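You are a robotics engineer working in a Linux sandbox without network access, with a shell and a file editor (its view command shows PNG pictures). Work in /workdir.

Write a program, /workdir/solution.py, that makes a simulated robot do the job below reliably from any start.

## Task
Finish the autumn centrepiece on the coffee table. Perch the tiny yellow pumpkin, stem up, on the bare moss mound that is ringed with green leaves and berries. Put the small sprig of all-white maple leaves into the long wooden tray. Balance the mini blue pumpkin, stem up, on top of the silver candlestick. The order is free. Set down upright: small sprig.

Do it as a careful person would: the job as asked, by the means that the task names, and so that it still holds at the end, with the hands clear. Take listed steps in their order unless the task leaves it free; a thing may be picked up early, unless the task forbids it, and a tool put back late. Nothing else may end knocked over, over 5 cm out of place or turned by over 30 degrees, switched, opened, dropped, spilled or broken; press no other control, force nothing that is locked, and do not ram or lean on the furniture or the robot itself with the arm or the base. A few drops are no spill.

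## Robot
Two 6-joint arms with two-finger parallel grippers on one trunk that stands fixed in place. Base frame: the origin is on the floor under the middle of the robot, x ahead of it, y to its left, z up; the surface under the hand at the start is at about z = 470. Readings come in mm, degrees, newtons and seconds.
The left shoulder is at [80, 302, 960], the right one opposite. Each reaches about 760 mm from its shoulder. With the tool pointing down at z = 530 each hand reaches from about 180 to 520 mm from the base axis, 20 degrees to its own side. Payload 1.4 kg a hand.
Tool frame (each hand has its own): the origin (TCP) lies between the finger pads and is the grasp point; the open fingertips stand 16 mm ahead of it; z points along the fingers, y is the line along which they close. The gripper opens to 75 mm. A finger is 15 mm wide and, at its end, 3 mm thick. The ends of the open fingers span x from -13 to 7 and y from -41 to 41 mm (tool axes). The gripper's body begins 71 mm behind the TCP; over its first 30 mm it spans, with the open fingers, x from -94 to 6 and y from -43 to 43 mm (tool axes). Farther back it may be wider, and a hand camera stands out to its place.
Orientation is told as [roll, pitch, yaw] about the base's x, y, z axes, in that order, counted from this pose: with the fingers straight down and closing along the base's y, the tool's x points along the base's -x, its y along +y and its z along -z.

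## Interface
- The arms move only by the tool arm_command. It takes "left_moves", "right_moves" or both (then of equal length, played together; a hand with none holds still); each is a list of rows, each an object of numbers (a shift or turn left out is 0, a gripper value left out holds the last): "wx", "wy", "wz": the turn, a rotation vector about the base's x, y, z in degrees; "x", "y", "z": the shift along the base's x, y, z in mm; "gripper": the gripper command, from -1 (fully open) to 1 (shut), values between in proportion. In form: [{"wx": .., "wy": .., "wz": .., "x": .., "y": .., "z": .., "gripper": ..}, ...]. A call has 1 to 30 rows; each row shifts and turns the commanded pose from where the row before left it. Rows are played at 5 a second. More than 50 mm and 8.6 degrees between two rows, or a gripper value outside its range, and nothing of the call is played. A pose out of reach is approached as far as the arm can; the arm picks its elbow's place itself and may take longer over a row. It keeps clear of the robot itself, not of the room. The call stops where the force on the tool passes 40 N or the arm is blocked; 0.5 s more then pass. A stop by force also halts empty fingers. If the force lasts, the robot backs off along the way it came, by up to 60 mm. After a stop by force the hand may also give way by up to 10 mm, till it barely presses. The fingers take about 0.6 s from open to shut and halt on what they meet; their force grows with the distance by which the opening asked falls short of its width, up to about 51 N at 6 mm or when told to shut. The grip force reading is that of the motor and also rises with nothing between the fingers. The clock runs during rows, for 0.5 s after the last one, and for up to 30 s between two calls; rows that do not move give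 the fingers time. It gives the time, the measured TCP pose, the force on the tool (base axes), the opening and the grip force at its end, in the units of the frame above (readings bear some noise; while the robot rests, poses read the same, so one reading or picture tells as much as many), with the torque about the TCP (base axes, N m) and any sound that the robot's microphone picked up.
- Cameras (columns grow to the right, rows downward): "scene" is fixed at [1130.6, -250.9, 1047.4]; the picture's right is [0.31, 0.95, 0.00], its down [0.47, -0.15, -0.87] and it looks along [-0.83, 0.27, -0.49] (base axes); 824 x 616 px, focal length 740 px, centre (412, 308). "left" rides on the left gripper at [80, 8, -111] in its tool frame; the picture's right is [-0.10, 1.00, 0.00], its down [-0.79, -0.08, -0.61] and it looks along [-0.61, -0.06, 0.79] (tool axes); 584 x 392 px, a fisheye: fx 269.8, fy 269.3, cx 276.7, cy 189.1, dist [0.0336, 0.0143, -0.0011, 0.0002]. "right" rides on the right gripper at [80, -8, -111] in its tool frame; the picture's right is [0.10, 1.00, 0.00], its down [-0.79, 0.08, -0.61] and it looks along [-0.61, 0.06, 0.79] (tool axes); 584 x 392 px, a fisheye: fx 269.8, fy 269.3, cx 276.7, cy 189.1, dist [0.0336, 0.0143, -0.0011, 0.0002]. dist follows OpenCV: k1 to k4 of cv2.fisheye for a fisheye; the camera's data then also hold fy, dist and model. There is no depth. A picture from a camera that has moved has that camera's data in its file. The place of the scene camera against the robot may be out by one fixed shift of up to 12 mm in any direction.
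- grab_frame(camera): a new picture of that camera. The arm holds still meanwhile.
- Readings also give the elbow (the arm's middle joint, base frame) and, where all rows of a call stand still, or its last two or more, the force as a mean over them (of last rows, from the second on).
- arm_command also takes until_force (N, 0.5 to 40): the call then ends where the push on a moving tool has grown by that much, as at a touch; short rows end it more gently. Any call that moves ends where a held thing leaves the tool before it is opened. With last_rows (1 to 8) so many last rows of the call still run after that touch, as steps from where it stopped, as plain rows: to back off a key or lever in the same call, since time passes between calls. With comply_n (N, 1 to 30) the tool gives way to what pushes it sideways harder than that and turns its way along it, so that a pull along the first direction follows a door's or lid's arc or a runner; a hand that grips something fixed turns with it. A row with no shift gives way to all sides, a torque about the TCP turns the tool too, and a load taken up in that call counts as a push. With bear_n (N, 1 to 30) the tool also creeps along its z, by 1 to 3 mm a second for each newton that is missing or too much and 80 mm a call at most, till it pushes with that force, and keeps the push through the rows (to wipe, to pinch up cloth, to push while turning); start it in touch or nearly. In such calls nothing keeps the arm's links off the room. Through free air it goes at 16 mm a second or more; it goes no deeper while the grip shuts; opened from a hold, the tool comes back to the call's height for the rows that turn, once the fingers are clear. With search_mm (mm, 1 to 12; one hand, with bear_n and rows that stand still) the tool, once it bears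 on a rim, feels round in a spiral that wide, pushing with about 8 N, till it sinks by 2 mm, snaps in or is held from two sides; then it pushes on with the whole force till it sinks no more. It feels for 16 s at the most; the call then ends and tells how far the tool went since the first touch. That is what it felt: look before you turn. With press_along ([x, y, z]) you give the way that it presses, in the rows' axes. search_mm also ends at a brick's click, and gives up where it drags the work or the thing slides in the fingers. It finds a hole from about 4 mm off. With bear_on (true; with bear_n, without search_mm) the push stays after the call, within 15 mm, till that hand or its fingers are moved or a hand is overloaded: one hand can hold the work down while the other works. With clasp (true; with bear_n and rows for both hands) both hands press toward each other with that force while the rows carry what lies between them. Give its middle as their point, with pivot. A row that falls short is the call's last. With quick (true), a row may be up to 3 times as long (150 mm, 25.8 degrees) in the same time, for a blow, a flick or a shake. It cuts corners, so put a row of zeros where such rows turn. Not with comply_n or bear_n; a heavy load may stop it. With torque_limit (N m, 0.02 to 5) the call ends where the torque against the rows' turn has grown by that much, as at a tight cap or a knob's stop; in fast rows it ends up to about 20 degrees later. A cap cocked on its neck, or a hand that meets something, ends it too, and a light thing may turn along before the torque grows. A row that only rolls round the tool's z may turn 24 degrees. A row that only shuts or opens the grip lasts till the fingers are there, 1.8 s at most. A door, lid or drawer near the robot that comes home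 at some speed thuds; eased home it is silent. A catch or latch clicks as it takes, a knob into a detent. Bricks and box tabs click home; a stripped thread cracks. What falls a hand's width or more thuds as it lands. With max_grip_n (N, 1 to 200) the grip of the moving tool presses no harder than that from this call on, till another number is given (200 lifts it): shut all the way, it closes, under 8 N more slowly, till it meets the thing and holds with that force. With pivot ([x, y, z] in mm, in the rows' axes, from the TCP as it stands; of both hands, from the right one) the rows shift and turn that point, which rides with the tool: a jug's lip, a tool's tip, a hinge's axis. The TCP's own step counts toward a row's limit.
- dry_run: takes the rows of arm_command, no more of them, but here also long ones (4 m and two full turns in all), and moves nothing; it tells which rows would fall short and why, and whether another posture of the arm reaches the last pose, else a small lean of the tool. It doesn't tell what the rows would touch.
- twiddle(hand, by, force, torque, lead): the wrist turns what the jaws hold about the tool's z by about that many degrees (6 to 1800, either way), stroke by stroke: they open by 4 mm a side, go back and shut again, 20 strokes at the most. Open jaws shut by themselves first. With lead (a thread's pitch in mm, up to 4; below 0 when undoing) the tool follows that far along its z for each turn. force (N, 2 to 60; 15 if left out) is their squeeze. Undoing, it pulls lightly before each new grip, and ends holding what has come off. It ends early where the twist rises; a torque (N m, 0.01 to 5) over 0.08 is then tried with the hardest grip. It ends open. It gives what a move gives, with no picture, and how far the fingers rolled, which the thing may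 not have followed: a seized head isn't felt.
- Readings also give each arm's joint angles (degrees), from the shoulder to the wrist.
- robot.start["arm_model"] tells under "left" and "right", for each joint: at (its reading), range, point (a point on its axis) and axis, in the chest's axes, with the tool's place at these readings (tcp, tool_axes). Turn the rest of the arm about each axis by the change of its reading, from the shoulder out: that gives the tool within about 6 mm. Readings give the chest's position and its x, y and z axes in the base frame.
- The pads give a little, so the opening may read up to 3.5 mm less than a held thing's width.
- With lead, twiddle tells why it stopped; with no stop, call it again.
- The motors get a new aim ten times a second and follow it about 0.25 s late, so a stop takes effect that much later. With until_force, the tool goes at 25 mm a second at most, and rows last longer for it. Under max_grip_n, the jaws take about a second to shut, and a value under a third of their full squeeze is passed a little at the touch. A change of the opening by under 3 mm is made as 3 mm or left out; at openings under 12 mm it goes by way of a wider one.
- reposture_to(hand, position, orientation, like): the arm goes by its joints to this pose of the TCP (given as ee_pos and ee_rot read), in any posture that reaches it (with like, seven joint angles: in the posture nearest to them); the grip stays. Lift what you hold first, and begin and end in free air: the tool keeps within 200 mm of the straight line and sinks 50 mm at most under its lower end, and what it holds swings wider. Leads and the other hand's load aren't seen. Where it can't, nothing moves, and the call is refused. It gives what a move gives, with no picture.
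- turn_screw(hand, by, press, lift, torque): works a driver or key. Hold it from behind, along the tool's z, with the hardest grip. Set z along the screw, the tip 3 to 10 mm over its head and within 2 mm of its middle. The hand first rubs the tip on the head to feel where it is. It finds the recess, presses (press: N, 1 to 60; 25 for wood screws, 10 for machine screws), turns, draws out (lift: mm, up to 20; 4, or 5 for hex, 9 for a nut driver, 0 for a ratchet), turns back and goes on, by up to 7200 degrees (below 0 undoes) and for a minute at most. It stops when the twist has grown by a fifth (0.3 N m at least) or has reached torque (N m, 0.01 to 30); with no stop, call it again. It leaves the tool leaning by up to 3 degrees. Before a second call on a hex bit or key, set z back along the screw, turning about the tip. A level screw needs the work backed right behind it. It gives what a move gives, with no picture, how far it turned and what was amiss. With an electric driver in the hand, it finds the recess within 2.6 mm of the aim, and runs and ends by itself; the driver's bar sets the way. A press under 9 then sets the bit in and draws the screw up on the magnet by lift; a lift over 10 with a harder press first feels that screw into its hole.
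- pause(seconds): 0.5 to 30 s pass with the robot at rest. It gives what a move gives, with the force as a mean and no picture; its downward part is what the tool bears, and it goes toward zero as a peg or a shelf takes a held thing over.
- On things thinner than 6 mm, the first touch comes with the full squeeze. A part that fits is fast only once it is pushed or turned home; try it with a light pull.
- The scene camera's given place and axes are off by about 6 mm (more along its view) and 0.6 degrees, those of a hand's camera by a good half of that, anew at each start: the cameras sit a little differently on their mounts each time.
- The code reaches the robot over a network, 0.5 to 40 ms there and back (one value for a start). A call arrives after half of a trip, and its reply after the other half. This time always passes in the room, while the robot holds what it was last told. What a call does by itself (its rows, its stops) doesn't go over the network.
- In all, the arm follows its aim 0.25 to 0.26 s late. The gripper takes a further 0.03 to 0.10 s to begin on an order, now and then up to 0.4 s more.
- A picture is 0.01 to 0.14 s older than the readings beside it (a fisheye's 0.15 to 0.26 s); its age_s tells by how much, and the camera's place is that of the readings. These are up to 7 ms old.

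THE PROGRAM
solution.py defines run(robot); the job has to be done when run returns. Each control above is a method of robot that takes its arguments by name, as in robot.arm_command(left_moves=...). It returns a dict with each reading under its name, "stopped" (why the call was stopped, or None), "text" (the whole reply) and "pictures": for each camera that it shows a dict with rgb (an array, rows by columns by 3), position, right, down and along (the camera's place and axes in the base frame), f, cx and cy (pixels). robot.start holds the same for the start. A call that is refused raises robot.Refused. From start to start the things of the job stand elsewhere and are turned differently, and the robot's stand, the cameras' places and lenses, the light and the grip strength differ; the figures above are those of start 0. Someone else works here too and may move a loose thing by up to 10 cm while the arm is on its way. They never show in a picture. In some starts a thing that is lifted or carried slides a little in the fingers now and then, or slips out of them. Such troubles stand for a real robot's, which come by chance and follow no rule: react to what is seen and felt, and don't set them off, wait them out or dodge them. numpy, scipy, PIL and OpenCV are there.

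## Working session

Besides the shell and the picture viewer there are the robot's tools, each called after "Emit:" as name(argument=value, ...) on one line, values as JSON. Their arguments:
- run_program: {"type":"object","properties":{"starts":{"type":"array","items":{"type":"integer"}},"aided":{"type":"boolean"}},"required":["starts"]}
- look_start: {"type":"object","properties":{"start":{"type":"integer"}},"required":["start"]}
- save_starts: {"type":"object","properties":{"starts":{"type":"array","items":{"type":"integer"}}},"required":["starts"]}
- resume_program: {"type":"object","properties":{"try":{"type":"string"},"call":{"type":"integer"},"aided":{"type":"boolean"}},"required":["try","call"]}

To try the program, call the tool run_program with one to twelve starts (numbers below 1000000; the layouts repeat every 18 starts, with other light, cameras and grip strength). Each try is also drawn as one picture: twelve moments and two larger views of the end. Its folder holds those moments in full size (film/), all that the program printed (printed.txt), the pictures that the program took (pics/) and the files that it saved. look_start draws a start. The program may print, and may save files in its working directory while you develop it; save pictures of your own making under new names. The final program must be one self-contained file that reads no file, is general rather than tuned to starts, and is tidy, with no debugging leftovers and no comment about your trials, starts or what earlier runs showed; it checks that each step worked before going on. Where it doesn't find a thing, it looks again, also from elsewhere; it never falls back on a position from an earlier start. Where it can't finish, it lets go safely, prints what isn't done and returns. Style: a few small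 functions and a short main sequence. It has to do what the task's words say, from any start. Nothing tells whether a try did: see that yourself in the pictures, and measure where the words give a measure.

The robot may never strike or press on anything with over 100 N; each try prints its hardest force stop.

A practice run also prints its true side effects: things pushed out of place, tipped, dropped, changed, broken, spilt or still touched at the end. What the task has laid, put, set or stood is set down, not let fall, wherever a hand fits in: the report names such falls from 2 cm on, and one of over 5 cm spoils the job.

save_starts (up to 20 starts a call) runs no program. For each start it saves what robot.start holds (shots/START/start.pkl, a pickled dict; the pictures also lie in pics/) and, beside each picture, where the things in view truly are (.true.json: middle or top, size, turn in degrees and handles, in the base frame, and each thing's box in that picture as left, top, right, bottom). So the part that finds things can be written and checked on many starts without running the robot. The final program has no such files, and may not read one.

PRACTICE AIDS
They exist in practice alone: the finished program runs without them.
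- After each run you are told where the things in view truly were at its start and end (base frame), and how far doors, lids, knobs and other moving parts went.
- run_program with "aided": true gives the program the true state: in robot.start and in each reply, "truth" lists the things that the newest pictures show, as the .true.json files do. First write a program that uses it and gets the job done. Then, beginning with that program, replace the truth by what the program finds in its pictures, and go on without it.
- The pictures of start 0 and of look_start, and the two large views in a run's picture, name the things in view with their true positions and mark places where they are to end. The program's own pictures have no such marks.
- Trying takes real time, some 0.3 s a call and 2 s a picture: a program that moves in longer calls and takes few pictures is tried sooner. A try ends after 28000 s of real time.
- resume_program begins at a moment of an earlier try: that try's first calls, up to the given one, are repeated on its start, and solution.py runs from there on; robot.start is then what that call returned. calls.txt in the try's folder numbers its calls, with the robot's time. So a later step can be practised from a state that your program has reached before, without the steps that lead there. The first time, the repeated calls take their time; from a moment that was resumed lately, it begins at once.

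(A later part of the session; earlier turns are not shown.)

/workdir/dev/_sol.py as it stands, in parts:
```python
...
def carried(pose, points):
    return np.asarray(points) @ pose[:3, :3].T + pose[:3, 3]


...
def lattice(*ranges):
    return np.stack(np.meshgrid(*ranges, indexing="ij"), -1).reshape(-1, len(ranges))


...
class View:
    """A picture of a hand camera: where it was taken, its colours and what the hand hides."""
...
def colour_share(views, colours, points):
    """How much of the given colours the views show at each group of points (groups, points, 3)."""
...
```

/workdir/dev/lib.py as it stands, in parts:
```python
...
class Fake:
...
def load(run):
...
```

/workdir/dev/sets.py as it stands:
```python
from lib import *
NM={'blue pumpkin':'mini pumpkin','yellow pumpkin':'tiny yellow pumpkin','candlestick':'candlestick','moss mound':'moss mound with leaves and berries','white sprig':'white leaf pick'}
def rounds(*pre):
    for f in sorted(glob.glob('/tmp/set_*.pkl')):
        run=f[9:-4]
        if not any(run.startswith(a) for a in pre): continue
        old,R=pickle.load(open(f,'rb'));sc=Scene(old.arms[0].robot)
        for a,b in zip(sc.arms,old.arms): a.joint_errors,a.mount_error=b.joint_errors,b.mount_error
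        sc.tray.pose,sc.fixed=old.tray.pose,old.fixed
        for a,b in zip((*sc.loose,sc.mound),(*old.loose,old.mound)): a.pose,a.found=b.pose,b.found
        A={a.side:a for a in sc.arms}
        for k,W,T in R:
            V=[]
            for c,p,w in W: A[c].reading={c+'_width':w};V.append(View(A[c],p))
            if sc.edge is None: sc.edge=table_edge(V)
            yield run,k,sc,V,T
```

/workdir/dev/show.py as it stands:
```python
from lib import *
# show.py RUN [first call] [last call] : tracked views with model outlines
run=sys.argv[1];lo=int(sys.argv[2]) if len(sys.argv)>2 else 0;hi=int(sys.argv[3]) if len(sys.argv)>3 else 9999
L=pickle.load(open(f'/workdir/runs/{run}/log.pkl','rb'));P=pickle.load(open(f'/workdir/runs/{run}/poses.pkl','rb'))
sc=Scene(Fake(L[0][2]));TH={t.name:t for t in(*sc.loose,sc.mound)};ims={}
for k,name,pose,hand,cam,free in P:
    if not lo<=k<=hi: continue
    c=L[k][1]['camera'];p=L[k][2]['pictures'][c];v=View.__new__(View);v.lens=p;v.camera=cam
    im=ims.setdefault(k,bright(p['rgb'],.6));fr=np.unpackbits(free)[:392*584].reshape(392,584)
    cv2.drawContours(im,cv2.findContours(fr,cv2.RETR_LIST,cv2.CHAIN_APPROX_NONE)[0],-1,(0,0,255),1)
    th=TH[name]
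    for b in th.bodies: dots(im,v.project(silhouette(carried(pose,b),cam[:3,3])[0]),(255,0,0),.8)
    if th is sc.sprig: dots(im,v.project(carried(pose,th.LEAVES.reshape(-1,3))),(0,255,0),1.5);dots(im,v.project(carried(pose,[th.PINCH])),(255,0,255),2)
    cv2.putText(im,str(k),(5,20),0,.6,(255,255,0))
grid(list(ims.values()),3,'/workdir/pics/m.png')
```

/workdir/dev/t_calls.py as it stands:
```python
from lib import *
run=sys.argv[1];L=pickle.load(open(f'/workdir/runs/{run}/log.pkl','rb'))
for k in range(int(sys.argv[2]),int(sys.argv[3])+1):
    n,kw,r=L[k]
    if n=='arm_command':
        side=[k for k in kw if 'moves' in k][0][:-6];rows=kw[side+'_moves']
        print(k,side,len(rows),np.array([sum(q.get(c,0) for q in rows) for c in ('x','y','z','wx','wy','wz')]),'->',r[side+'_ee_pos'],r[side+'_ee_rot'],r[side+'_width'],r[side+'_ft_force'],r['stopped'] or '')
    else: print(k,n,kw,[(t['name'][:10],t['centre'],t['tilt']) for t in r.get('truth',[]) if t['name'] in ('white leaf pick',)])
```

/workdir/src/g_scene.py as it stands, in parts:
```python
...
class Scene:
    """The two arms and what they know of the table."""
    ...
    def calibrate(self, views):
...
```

```bash
cd /workdir; grep -n -A22 'pick_up blue' runs/034_start300006/notes.txt | cut -c1-190; echo; cut -c1-190 runs/034_start3608/notes.txt | head -75
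```

```text
42:96 > pick_up blue pumpkin
43-99    off by 5.9 {} 40
44-101   track blue pumpkin [294.1   5.5 470.6] moved [ 1.5 -0.6  1. ] m 0.95 err [-4.9 -3.5  0.6] tilt 0 w 71.6
45-103   track blue pumpkin [293.2   5.6 470.9] moved [-0.9  0.1  0.3] m 0.93 err [-5.8 -3.4  0.9] tilt 0 w 71.6
46-105   track blue pumpkin [293.1   5.4 470.6] moved [-0.2 -0.2 -0.3] m 0.80 err [-5.9 -3.6  0.6] tilt 0 w 71.6
47-107   track blue pumpkin [292.9   5.8 471.1] moved [-0.1  0.4  0.5] m 0.68 err [-6.1 -3.2  1.1] tilt 0 w 71.6
48-110   track blue pumpkin [293.3   5.9 492.3] moved [ 0.4 -0.  -1.3] m 0.54 err [-4.7 -2.1 -0.7] tilt 0 w 57.8
49-110    planned blue pumpkin right [] cost 0 direct  0.0s
50-110 > set_down candlestick right
51-112   track blue pumpkin [ 288.1 -251.9  667.2] moved [-0.1  0.1  0.5] m 0.85 err [ 0.1 -2.9  1.2] tilt 3 w 57.8
52-112   track candlestick [ 287.8 -255.7  475. ] moved [ 0.3 -0.6  4.7] m 0.83 err [-3.2 -4.7  5. ] tilt 0 w 57.8
53-114   track blue pumpkin [ 286.7 -255.5  653.8] moved [ 0.1 -0.1 -0.8] m 0.65 err [-0.3 -2.5 -0.2] tilt 3 w 57.8
54-114   track candlestick [ 286.9 -255.6  476.4] moved [-0.8  0.1  1.3] m 0.75 err [-4.1 -4.6  6.4] tilt 0 w 57.8
55-116   track blue pumpkin [ 288.9 -254.9  642.7] moved [-0.2  0.3  1.2] m 0.76 err [-0.1 -1.9  0.7] tilt 2 w 57.8
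56-116   track candlestick [ 286.5 -255.1  476.8] moved [-0.5  0.5  0.5] m 0.79 err [-4.5 -4.1  6.8] tilt 0 w 57.8
57-118   track blue pumpkin [ 286.9 -255.5  626.3] moved [ 0.4 -0.6 -2. ] m 0.62 err [-0.1 -2.5 -1.7] tilt 3 w 57.8
58-118 > touch_down right
59-126   sank [ -3.6  -0.3 -18.6  -0.3   0.9   0. ] foot [ 283.6 -256.4  608.3] [1.2, 0.6, -3.7] [ 17.7  47.2 121.8  -3.   -0.  -12.3]
60-128    off by 6.0 {'tolerance': 12} 11
61-130   track blue pumpkin [ 280.2 -257.4  609.9] moved [-3.4 -1.   1.6] m 0.88 err [-0.8 -3.4 -0.1] tilt 0 w 71.6
62-130 > back_off left
63-131 > back_off right
64-145    off by 5.9 {} 14

26 > understand
26    white sprig True [ 340.9 -137.4  469.2] 0.75
26    yellow pumpkin True [361.6 164.  469.1] 1.00
26    blue pumpkin True [ 365.9 -264.   469.3] 0.90
26    candlestick True [ 245.3 -286.9  469.8] 0.88
26    moss mound True [532.6  21.2 474.3] 0.83
26   tray [ 527.2 -255.6  469.2] [array([ 0.5,  0.2,  0.7, -0.2, -1.9,  0.6]), array([-0.1, -0.2,  0.8, -2.8,  1.1,  2.1])]
26    planned white sprig left [6] cost 8 direct  1.2s
26 > pick_up white sprig
29   track white sprig [ 340.6 -141.3  471.9] moved [-0.3 -3.9  2.6] m 0.61 err [ 0.4 48.   1.9] tilt 0 w 43.7
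31   track white sprig [ 339.6 -142.4  470.5] moved [-0.9 -1.1 -1.4] m 0.69 err [-0.6 46.9  0.5] tilt 0 w 43.7
33   track white sprig [ 340.1 -144.   470.5] moved [ 0.4 -1.6 -0. ] m 0.56 err [-0.1 45.3  0.5] tilt 0 w 43.7
35   track white sprig [ 343.6 -155.5  482.6] moved [  3.5 -11.5  12.1] m 0.53 err [ 3.4 33.8 12.6] tilt 0 w 43.7
41 TROUBLE pick_up the fingers missed the white sprig
41 > back_off left
43 > back_off right
71 > understand
71    white sprig True [ 336.  -189.1  470.6] 0.69
71    yellow pumpkin True [361.  163.1 469.8] 0.95
71    blue pumpkin True [ 364.7 -263.5  469.8] 0.84
71    candlestick True [ 244.1 -287.6  469.5] 0.88
71    moss mound True [532.   21.9 474.4] 0.80
71   tray [ 527.2 -255.6  469.2] [array([ 0.5,  0.2,  0.7, -0.2, -1.9,  0.6]), array([-0.1, -0.2,  0.8, -2.8,  1.1,  2.1])]
71    planned white sprig right [3] cost 11 direct  1.0s
71 > pick_up white sprig
75   track white sprig [ 335.5 -190.   470.8] moved [-0.6 -1.   0.1] m 0.86 err [-4.7 -0.7  0.8] tilt 0 w 44.1
77   track white sprig [ 335.9 -189.9  471.4] moved [0.4 0.1 0.6] m 0.82 err [-4.3 -0.6  1.4] tilt 0 w 44.1
79   track white sprig [ 335.9 -189.4  471.8] moved [0.1 0.5 0.4] m 0.75 err [-4.2 -0.1  1.8] tilt 0 w 44.1
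81   track white sprig [ 335.8 -189.1  471.4] moved [-0.2  0.3 -0.4] m 0.85 err [-4.4  0.2  1.4] tilt 0 w 44.1
84    planned white sprig right [] cost 6 direct  0.2s
84 > set_down right
94 > touch_down right
97    off by 5.2 {} 1
100   sank [ -1.7   1.3 -11.7   0.4   0.4  -0.1] foot [ 517.8 -505.9  476.7] [5.6, -5.1, -1.9] [-34.7  88.7  38.8  24.6  10.   54.6]
104   track white sprig [ 519.4 -506.   473.5] moved [ 1.5 -0.1 -3.1] m 0.68 err [-3.1 -2.9 -4.5] tilt 0 w 44.5
104    planned yellow pumpkin left [4] cost 10 direct  0.3s
104 > pick_up yellow pumpkin
105    off by 6.0 {} 20
109   track yellow pumpkin [360.6 165.1 470.5] moved [-0.5  2.   0.7] m 1.00 err [-4.4  0.1  0.5] tilt 0 w 65.0
111   track yellow pumpkin [360.5 165.4 469.5] moved [-0.1  0.3 -0.9] m 0.97 err [-4.5  0.4 -0.5] tilt 0 w 65.0
113   track yellow pumpkin [361.4 165.3 469.6] moved [ 0.9 -0.1  0. ] m 0.97 err [-3.6  0.3 -0.4] tilt 0 w 65.0
115   track yellow pumpkin [361.3 165.3 469. ] moved [-0.1  0.  -0.6] m 0.90 err [-3.7  0.3 -1. ] tilt 0 w 65.0
118   track yellow pumpkin [359.3 168.1 493.1] moved [0.2 0.5 0.2] m 0.83 err [-3.7  1.1  0.1] tilt 0 w 49.6
118    planned yellow pumpkin left [] cost 10 direct  0.0s
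118 > set_down moss mound left
120   track yellow pumpkin [532.2  22.3 594.7] moved [0.  0.  0.2] m 0.96 err [-4.8  0.3 -2.3] tilt 0 w 49.6
120   track moss mound [528.2  21.2 476. ] moved [-3.8 -0.7  1.6] m 0.76 err [-6.8  0.2 -2. ] tilt 0 w 49.6
122   track yellow pumpkin [530.2  21.7 583.2] moved [-0.  -0.1  0. ] m 0.96 err [-4.8 -0.3 -2.8] tilt 1 w 49.6
122   track moss mound [526.6  22.7 477.5] moved [-1.6  1.5  1.5] m 0.80 err [-8.4  1.7 -0.5] tilt 0 w 49.6
124   track yellow pumpkin [524.5  22.  566.3] moved [0.1 0.2 0.1] m 0.96 err [-4.5  1.  -2.7] tilt 0 w 49.6
124   track moss mound [526.5  22.7 477.3] moved [-0.1  0.  -0.2] m 0.95 err [-8.5  1.7 -0.7] tilt 0 w 49.6
126   track yellow pumpkin [527.3  23.6 553.2] moved [-0.1 -0.1 -0. ] m 0.88 err [-3.7  2.6 -2.8] tilt 1 w 49.6
126 > touch_down left
134   sank [  1.5  -2.5 -13.1  -0.7  -0.6  -0.2] foot [528.8  20.8 539.9] [5.2, -3.5, -3.1] [-31.1  84.5  49.5   5.5   0.4  -0.1]
138   track yellow pumpkin [530.   20.5 541.4] moved [ 1.3 -0.3  1.5] m 0.97 err [-4.   1.5 -2.6] tilt 0 w 64.6
138    planned blue pumpkin right [1] cost 6 direct  0.4s
138 > pick_up blue pumpkin
139    off by 10.6 {} 29
142   track blue pumpkin [ 366.1 -263.8  470.2] moved [ 1.4 -0.4  0.4] m 0.82 err [-2.9 -0.8  0.2] tilt 0 w 72.4
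144   track blue pumpkin [ 366.5 -265.1  469.6] moved [ 0.5 -1.2 -0.6] m 0.85 err [-2.5 -2.1 -0.4] tilt 0 w 72.4
146   track blue pumpkin [ 366.4 -264.6  470. ] moved [-0.2  0.5  0.3] m 0.75 err [-2.6 -1.6 -0. ] tilt 0 w 72.4
148   track blue pumpkin [ 366.7 -264.   470. ] moved [0.3 0.6 0. ] m 0.72 err [-2.3 -1.  -0. ] tilt 0 w 72.4
153    off by 6.1 {'tolerance': 40} 4
154   track blue pumpkin [ 376.2 -264.9  492.4] moved [ 0.6  1.4 -1. ] m 0.54 err [ 1.2 -1.9 -0.6] tilt 1 w 57.8
154    planned blue pumpkin right [] cost 4 direct  0.0s
154 > set_down candlestick right
156   track blue pumpkin [ 247.9 -287.9  664.8] moved [ 0.4 -0.1  0.7] m 0.46 err [1.9 2.1 1.8] tilt 1 w 57.8
156   track candlestick [ 246.4 -287.1  471.7] moved [2.3 0.5 2.2] m 0.85 err [-0.6 -1.1  1.7] tilt 0 w 57.8
158   track blue pumpkin [ 248.5 -287.2  650.7] moved [-0.2  0.1  0.1] m 0.46 err [1.5 1.8 1.7] tilt 1 w 57.8
158   track candlestick [ 246.1 -287.2  473.1] moved [-0.3 -0.2  1.3] m 0.74 err [-0.9 -1.2  3.1] tilt 0 w 57.8
160   track blue pumpkin [ 249.6 -287.4  636.7] moved [ 0.  -0.  -0.1] m 0.50 err [1.6 1.6 1.7] tilt 1 w 57.8
160   track candlestick [ 246.  -287.6  474. ] moved [-0.  -0.4  0.9] m 0.80 err [-1.  -1.6  4. ] tilt 0 w 57.8
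162   track blue pumpkin [ 248.7 -288.2  622.8] moved [ 0.1 -0.  -0.3] m 0.58 err [0.7 0.8 0.8] tilt 1 w 57.8
162 > touch_down right
169   sank [ -6.3  -2.1 -12.7  -0.4   1.   -0. ] foot [ 241.1 -289.8  610.7] [0.6, 1.0, -3.6] [ 14.6  47.7 131.7 -12.8  -0.  -55.4]
```

```bash
cd /workdir/dev; python - <<'E'
import pickle
L=pickle.load(open('/workdir/runs/034_start3608/log.pkl','rb'));last={}
for k,(n,kw,r) in enumerate(L):
    for t in r.get('truth',[]):
        if t['name'] in('pearl pumpkin','white leaf pick') and last.get(t['name'])!=t['centre']: print(k,t['name'],t['centre'],t['yaw'],t['tilt']);last[t['name']]=t['centre']
E
```

```text
0 white leaf pick [346.0, -132.0, 530.0] -106.0 0
0 pearl pumpkin [519.0, -266.0, 548.0] -90.0 0
27 white leaf pick [343.0, -184.0, 530.0] -113.0 0
82 white leaf pick [340.0, -184.0, 532.0] -115.0 2
83 white leaf pick [340.0, -184.0, 556.0] -116.0 2
85 white leaf pick [417.0, -277.0, 726.0] 173.0 8
86 white leaf pick [517.0, -512.0, 654.0] 79.0 2
87 white leaf pick [518.0, -513.0, 596.0] 79.0 2
89 white leaf pick [519.0, -514.0, 580.0] 79.0 2
91 white leaf pick [523.0, -512.0, 566.0] 79.0 2
93 white leaf pick [523.0, -512.0, 552.0] 79.0 1
95 white leaf pick [523.0, -511.0, 550.0] 79.0 1
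96 white leaf pick [525.0, -512.0, 547.0] 79.0 1
97 white leaf pick [521.0, -510.0, 541.0] 79.0 2
98 white leaf pick [521.0, -510.0, 540.0] 79.0 2
100 white leaf pick [521.0, -510.0, 539.0] 79.0 2
101 white leaf pick [521.0, -509.0, 538.0] 82.0 0
147 pearl pumpkin [521.0, -266.0, 548.0] -90.0 0
150 pearl pumpkin [522.0, -266.0, 548.0] -90.0 0
151 pearl pumpkin [524.0, -266.0, 548.0] -91.0 0
152 pearl pumpkin [525.0, -267.0, 548.0] -90.0 0
```

```bash
cd /workdir/dev; python t_calls.py 034_start300006 117 130 | cut -c1-170; echo; python t_calls.py 034_start3608 160 172 | cut -c1-170;  python show.py 034_start3608 142 148; cp ../pics/m.png ../pics/m2.png; python show.py 034_start3608 29 35
```

```text
117 right 5 [ -1.5   1.  -15.5   0.1   0.2   0.2] -> [289.6, -250.3, 653.4] [-5.2, -1.2, 32.5] 57.8 [-0.3, -1.9, 2.1] 
118 grab_frame {'camera': 'right'} [('white leaf', [451.0, -272.0, 538.0], 0)]
119 right 2 [-0.3  0.6 -2.1  0.   0.  -0.1] -> [289.6, -249.8, 651.1] [-5.2, -1.1, 32.6] 57.8 [-0.8, -1.4, 2.7] 
120 right 2 [-0.1  0.6 -2.4  0.1  0.  -0.1] -> [289.4, -249.3, 647.6] [-5.2, -1.1, 32.7] 57.8 [-0.6, -0.5, 1.6] 
121 right 2 [-0.1  0.2 -3.6  0.1 -0.  -0.2] -> [289.1, -249.3, 643.0] [-5.2, -1.2, 32.8] 57.8 [-0.6, -1.7, 2.1] 
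122 right 2 [-2.2 -0.7 -4.4 -0.1  0.4 -0.1] -> [287.7, -250.0, 638.7] [-4.9, -0.7, 32.5] 57.8 [-0.5, -0.1, 1.8] 
123 right 2 [-1.8 -0.6 -4.4 -0.2  0.3 -0. ] -> [286.4, -250.0, 635.1] [-5.0, -0.5, 32.6] 57.8 [-0.5, 0.0, 2.1] 
124 right 2 [ 0.2  0.  -3.7  0.  -0.  -0.1] -> [286.0, -250.1, 634.1] [-5.0, -0.3, 32.6] 57.8 [-2.4, -1.3, 5.7] 
125 right 2 [ 2.2  0.7 -2.   0.2 -0.4 -0.1] -> [286.1, -250.3, 633.8] [-5.0, -0.3, 32.5] 57.8 [-1.8, -0.4, 8.6] 
126 right 1 [0.  0.  7.3 0.  0.  0. ] -> [286.1, -250.5, 634.6] [-5.0, -0.3, 32.5] 57.8 [1.2, 0.6, -3.7] 
127 right 2 [0 0 0 0 0 0] -> [285.0, -250.6, 634.7] [-4.9, -0.1, 32.5] 71.6 [0.5, 1.5, -2.7] 
128 right 12 [ 1.8  0.7 75.7  0.1 -0.4 -0. ] -> [290.6, -250.1, 708.4] [-5.1, -1.1, 32.3] 71.6 [2.3, 1.6, -2.7] 
129 right 2 [0 0 0 0 0 0] -> [290.6, -250.2, 708.4] [-5.1, -1.1, 32.3] 71.6 [1.7, 1.4, -1.8] 
130 grab_frame {'camera': 'right'} [('white leaf', [451.0, -272.0, 538.0], 0)]

160 grab_frame {'camera': 'right'} [('white leaf', [521.0, -509.0, 538.0], 0)]
161 right 4 [ -0.2  -1.  -13.    0.   -0.   -0. ] -> [248.0, -292.2, 647.1] [1.9, 2.5, 72.3] 57.8 [-0.8, -0.4, 2.1] 
162 grab_frame {'camera': 'right'} [('white leaf', [521.0, -509.0, 538.0], 0)]
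163 right 2 [-2.8 -0.5 -3.1 -0.1  0.4  0.1] -> [247.5, -292.4, 643.8] [2.0, 2.5, 72.3] 57.8 [-0.6, 0.5, 1.8] 
164 right 2 [-2.  -0.2 -3.1 -0.1  0.2  0.1] -> [245.3, -292.8, 640.6] [2.2, 2.7, 72.4] 57.8 [-1.1, 0.2, 1.3] 
165 right 2 [-0.4  0.1 -3.4  0.   0.  -0. ] -> [243.7, -293.1, 637.4] [2.4, 2.8, 72.4] 57.8 [-0.6, 0.3, 1.7] 
166 right 2 [ 0.5  0.2 -3.4  0.  -0.  -0. ] -> [243.7, -293.0, 634.9] [2.4, 2.8, 72.4] 57.8 [-0.5, 0.8, 3.2] 
167 right 2 [ 1.7  0.4 -2.7  0.1 -0.2  0. ] -> [243.7, -293.2, 634.6] [2.5, 3.0, 72.4] 57.8 [-1.8, 0.0, 6.1] 
168 right 2 [ 1.2  0.5 -2.1  0.2 -0.3  0. ] -> [243.8, -293.3, 634.6] [2.4, 3.1, 72.4] 57.8 [-0.8, 0.3, 12.3] 
169 right 1 [0.  0.  7.4 0.  0.  0. ] -> [241.6, -294.3, 634.7] [2.7, 3.2, 72.3] 57.8 [0.6, 1.0, -3.6] 
170 right 2 [0 0 0 0 0 0] -> [241.9, -294.3, 634.6] [2.6, 3.1, 72.3] 71.6 [-0.1, 1.2, -2.2] 
171 right 11 [ 2.9  1.1 74.4  0.1 -0.4 -0. ] -> [250.1, -291.5, 708.3] [1.3, 2.3, 72.3] 71.6 [1.4, -1.0, -2.0] 
172 right 2 [0 0 0 0 0 0] -> [250.1, -291.4, 708.3] [1.3, 2.3, 72.3] 71.6 [2.8, -0.4, -2.8] 
```

View /workdir/pics/m.png

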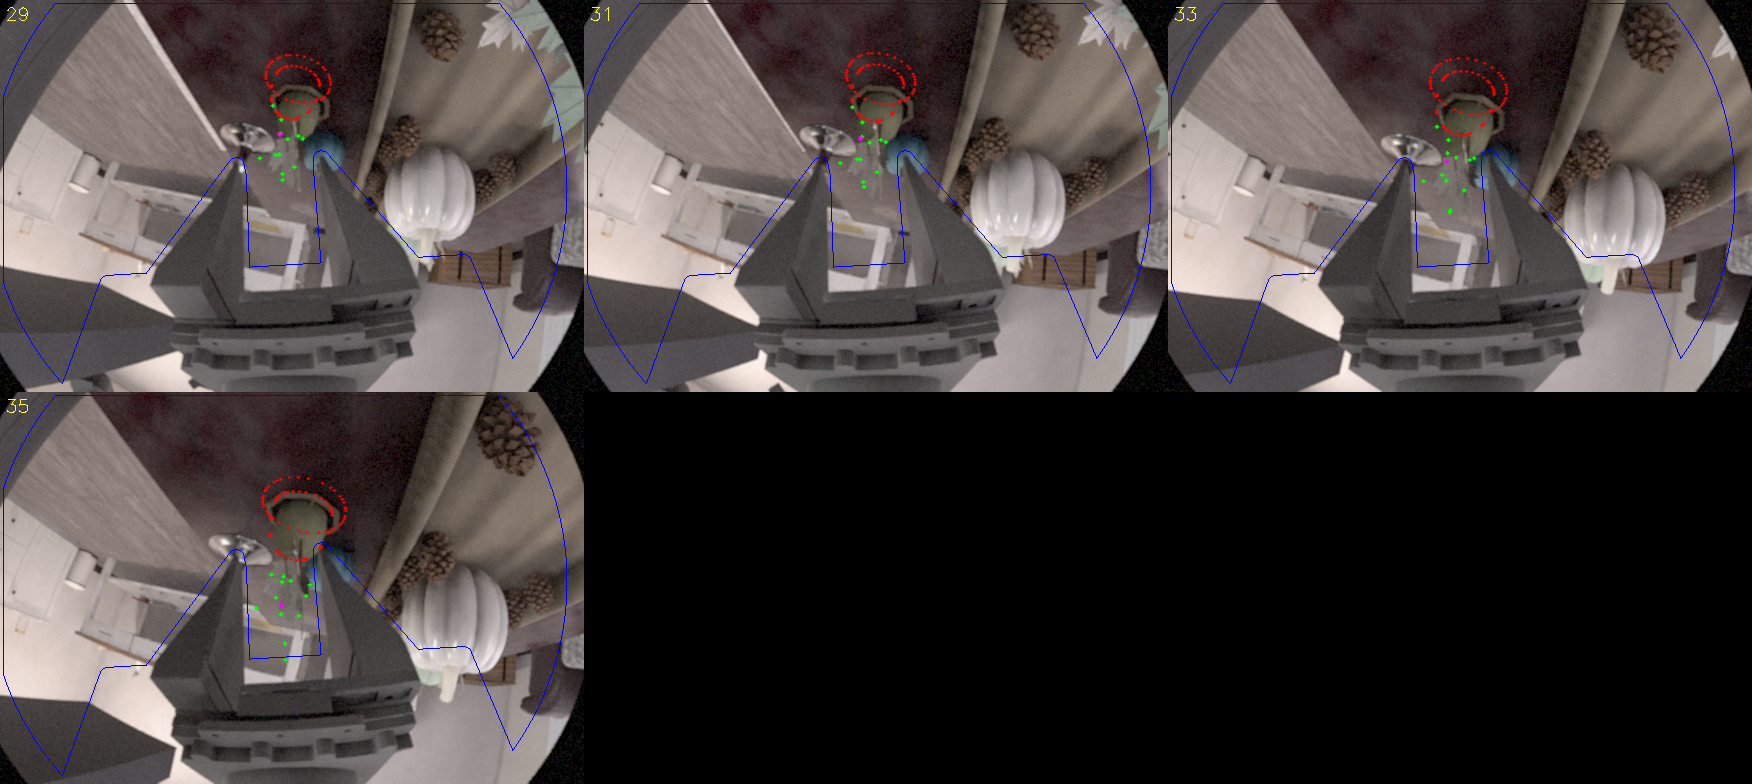

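```bash
cd /workdir/dev; cat > t_tc.py <<'E'
from sets import *
import re
part=int(sys.argv[1]);R=[]
runs=[r for r in sorted(os.listdir('/workdir/runs')) if r[:3] in('014','015','016','027','029','034') and os.path.exists(f'/workdir/runs/{r}/poses.pkl')]
for run in runs[part::2]:
    L=pickle.load(open(f'/workdir/runs/{run}/log.pkl','rb'));P=pickle.load(open(f'/workdir/runs/{run}/poses.pkl','rb'))
    N={(int(m[1]),m[2]):(np.array(m[4].split(),float),float(m[5]),float(m[3])) for m in re.finditer(r'^(\d+) +track (\w+(?: \w+)?) \[.* m ([\d.]+) err \[(.*?)\] tilt (\d+)',open(f'/workdir/runs/{run}/notes.txt').read(),re.M)}
    sc=Scene(Fake(L[0][2]));A={a.side:a for a in sc.arms};TH={t.name:t for t in(*sc.loose,sc.mound)}
    fr=[i for i in range(len(L)) if L[i][0]=='grab_frame'][:12]
    sc.calibrate([View(A[L[i][1]['camera']],L[i][2]['pictures'][L[i][1]['camera']]) for i in fr])
    for k,name,pose,hand,cam,free in P:
        if L[k][0]!='grab_frame': continue
        c=L[k][1]['camera'];v=View(A[c],L[k][2]['pictures'][c]);v.camera=cam;v.free=np.unpackbits(free)[:392*584].reshape(392,584);t=TH[name];t.pose=pose
        here=colour_share([v],t.colours,carried(pose,t.inside));sh=lattice(np.arange(-40,41,4),np.arange(-40,41,4),[0])
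        best=colour_share([v],t.colours,carried(pose,sh)[:,None]+t.inside@pose[:3,:3].T).max()
        e=N.get((k,name));w=[x for n,_,x in L[:k] if n!='grab_frame'][-1][c+'_width']
        R.append((run,k,name,here,best,w,e))
pickle.dump(R,open(f'/tmp/tc{part}.pkl','wb'))
E
export OMP_NUM_THREADS=1 OPENBLAS_NUM_THREADS=1; python t_tc.py 0 & python t_tc.py 1; wait; python - <<'E'
import pickle,numpy as np
np.set_printoptions(precision=2,suppress=True,linewidth=200)
R=sum([pickle.load(open(f'/tmp/tc{k}.pkl','rb')) for k in(0,1)],[])
for n in sorted({r[2] for r in R}):
    Q=[r for r in R if r[2]==n and r[6] and r[6][1]<20];good=[r for r in Q if np.linalg.norm(r[6][0]-[-5,0,0])<22 and r[6][2]>.3];bad=[r for r in Q if np.linalg.norm(r[6][0]-[-5,0,0])>=22]
    print(n,len(good),'here pct',np.percentile([r[3] for r in good],[0,1,5,50]),'ratio',np.percentile([r[3]/r[4] for r in good],[0,1,5,50]))
    for r in sorted(good,key=lambda r:r[3])[:4]: print('    low',r[0],r[1],'%.2f %.2f'%r[3:5],r[5],r[6])
    for r in bad: print('    BAD',r[0],r[1],'%.2f %.2f'%r[3:5],r[5],r[6])
E
```

```text
blue pumpkin 419 here pct [0.64 0.69 0.73 0.79] ratio [0.82 0.85 0.87 0.92]
    low 015_start64 110 0.64 0.73 56.7 (array([-4. , -3. ,  3.3]), 0.0, 0.73)
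    low 034_start3605 109 0.66 0.76 57.0 (array([-6.8, -1.1,  3.7]), 0.0, 0.8)
    low 015_start64 107 0.67 0.79 72.2 (array([-5.4, -3.4,  3. ]), 0.0, 0.74)
    low 027_start2034 236 0.69 0.80 56.3 (array([-14.2,   5.6,  -0.4]), 0.0, 0.65)
    BAD 016_start74 91 0.00 0.76 72.0 (array([-10.3,  51.5,  -0.5]), 0.0, 0.0)
    BAD 034_start3606 99 0.00 0.67 72.5 (array([28.2, 61.2, -2. ]), 0.0, 0.0)
candlestick 123 here pct [0.43 0.43 0.48 0.63] ratio [0.59 0.61 0.68 0.85]
    low 027_start2034 281 0.43 0.63 55.4 (array([-18.2,   5.2,   1.2]), 0.0, 0.77)
    low 034_start3603 108 0.43 0.59 57.6 (array([-3.4,  1.2,  1.4]), 0.0, 0.93)
    low 027_start2034 283 0.43 0.63 55.4 (array([-18.5,   4.8,   1.6]), 0.0, 0.77)
    low 015_start70 144 0.47 0.80 56.6 (array([-9.2,  1.9,  9.4]), 0.0, 0.84)
moss mound 122 here pct [0.55 0.67 0.83 0.89] ratio [0.7  0.8  0.94 0.98]
    low 014_start16 76 0.55 0.79 48.1 (array([-8.8, -2.9,  2.7]), 0.0, 0.75)
    low 014_start16 74 0.65 0.83 48.1 (array([-8.8, -2.2,  2.2]), 0.0, 0.78)
    low 014_start11 120 0.72 0.87 49.3 (array([ -5.9, -10.3,   3.8]), 0.0, 0.77)
    low 014_start16 72 0.72 0.86 48.1 (array([-9.3, -0.2,  0.4]), 0.0, 1.0)
white sprig 252 here pct [0.31 0.33 0.36 0.49] ratio [0.39 0.46 0.54 0.7 ]
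    low 014_start11 79 0.31 0.78 44.6 (array([-8.2, -5. ,  4.8]), 0.0, 0.82)
    low 014_start5 113 0.32 0.73 44.4 (array([-8.8,  5.4,  6.4]), 0.0, 0.67)
    low 015_start70 64 0.32 0.68 44.2 (array([-14.3,  -1.6,   1.7]), 0.0, 0.86)
    low 029_start2036 37 0.33 0.58 44.0 (array([-7.7, -0.9,  4.3]), 0.0, 0.79)
    BAD 014_start14 32 0.00 0.76 44.8 (array([-54. ,  21.7,   1.4]), 0.0, 0.64)
    BAD 014_start5 32 0.00 0.00 44.1 (array([-40.4, -85.1,   0.7]), 0.0, 0.0)
    BAD 034_start3608 29 0.58 0.75 43.7 (array([ 0.4, 48. ,  1.9]), 0.0, 0.61)
    BAD 034_start3608 31 0.58 0.73 43.7 (array([-0.6, 46.9,  0.5]), 0.0, 0.69)
    BAD 034_start3608 33 0.56 0.75 43.7 (array([-0.1, 45.3,  0.5]), 0.0, 0.56)
    BAD 034_start3608 35 0.65 0.73 43.7 (array([ 3.4, 33.8, 12.6]), 0.0, 0.53)
    BAD 014_start13 31 0.27 0.84 45.0 (array([-52.4, -17.3,  -2.3]), 0.0, 0.62)
    BAD 014_start13 33 0.16 0.84 45.0 (array([-52.4, -17.3,  -2.3]), 0.0, 0.66)
    BAD 015_start54 29 0.00 0.00 44.3 (array([-17.9,  81.8,   0.1]), 0.0, 0.0)
    BAD 015_start65 29 0.00 0.72 44.9 (array([23.4, 50.4,  1.9]), 0.0, 0.0)
    BAD 015_start68 32 0.00 0.70 45.1 (array([-69.3,  13.8,  -0.6]), 0.0, 0.0)
    BAD 015_start70 29 0.00 0.83 44.2 (array([-45.9,  53. ,   0.7]), 0.0, 0.0)
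    BAD 027_start2035 132 0.49 0.54 62.7 (array([13.3, -8.6, 20.4]), 0.0, 0.55)
    BAD 027_start2035 134 0.39 0.45 62.7 (array([12.2, -7.6, 14.7]), 0.0, 0.64)
    BAD 034_start3601 29 0.00 0.87 44.0 (array([41.3, 48.7, -0.6]), 0.0, 0.0)
yellow pumpkin 406 here pct [0.52 0.66 0.67 0.85] ratio [0.57 0.79 0.82 0.96]
    low 027_start2034 112 0.52 0.90 64.5 (array([-16.3,   4.9,  -1.7]), 0.0, 0.53)
    low 016_start76 113 0.65 0.74 47.7 (array([-8.5, -0.6, -2.4]), 1.0, 0.76)
    low 034_start3604 70 0.66 0.77 47.7 (array([-9. ,  0.7,  0.4]), 0.0, 0.86)
    low 014_start13 111 0.66 0.77 48.0 (array([-4.9, -5.4,  2. ]), 0.0, 0.95)
    BAD 014_start12 61 0.00 0.67 64.1 (array([ 14.2, -51.6,  -1.4]), 0.0, 0.0)
    BAD 027_start2034 114 0.00 0.34 64.5 (array([18.7, 61.9, -1.7]), 0.0, 0.0)
    BAD 027_start2034 146 0.88 0.91 64.5 (array([-24.7,   5.2, -16.4]), 0.0, 0.95)
    BAD 027_start2034 148 0.88 0.91 64.5 (array([-22.6,   4.7, -21.4]), 0.0, 0.72)
    BAD 027_start2034 150 0.81 0.90 64.5 (array([-23.1,   4.1, -21.7]), 0.0, 0.88)
    BAD 027_start2034 152 0.72 0.85 64.5 (array([-23.7,   3.6, -21. ]), 0.0, 0.85)
    BAD 027_start2034 155 0.65 0.83 48.7 (array([-19.3,   4.4, -22.2]), 1.0, 0.58)
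    BAD 027_start2034 193 0.88 0.91 65.1 (array([-17.5,   5.8, -18.1]), 0.0, 0.75)
    BAD 027_start2034 195 0.88 0.91 65.1 (array([-17.8,   5.2, -18. ]), 0.0, 0.75)
    BAD 027_start2034 199 0.88 0.90 49.6 (array([-14.2,   6.7, -20.2]), 0.0, 0.46)
    BAD 014_start15 80 0.91 0.91 49.7 (array([  9.9, -12.8, -10.3]), 1.0, 0.76)
    BAD 014_start15 82 0.91 0.91 49.7 (array([ 12.1, -12.9, -11.9]), 1.0, 0.84)
    BAD 014_start15 84 0.91 0.91 49.7 (array([ 11.6, -12.6, -12.2]), 1.0, 0.81)
    BAD 015_start54 93 0.91 0.91 64.4 (array([-23.5,  10.7, -13.3]), 0.0, 0.82)
    BAD 015_start54 95 0.87 0.91 64.4 (array([-20.9,  11.7, -20.3]), 0.0, 0.9)
    BAD 015_start54 97 0.85 0.91 64.4 (array([-20.5,  10.9, -21. ]), 0.0, 0.78)
    BAD 015_start54 99 0.88 0.91 64.4 (array([-21.7,   9.6, -19.8]), 0.0, 0.88)
    BAD 015_start54 103 0.87 0.90 49.5 (array([-19.7,  10. , -19.2]), 0.0, 0.77)
    BAD 016_start73 71 0.00 0.12 64.9 (array([-42. , -76.3,   2.5]), 0.0, 0.0)
    BAD 029_start2040 110 0.13 0.59 66.1 (array([-61.6,  68.9,   1.9]), 0.0, 0.0)
```

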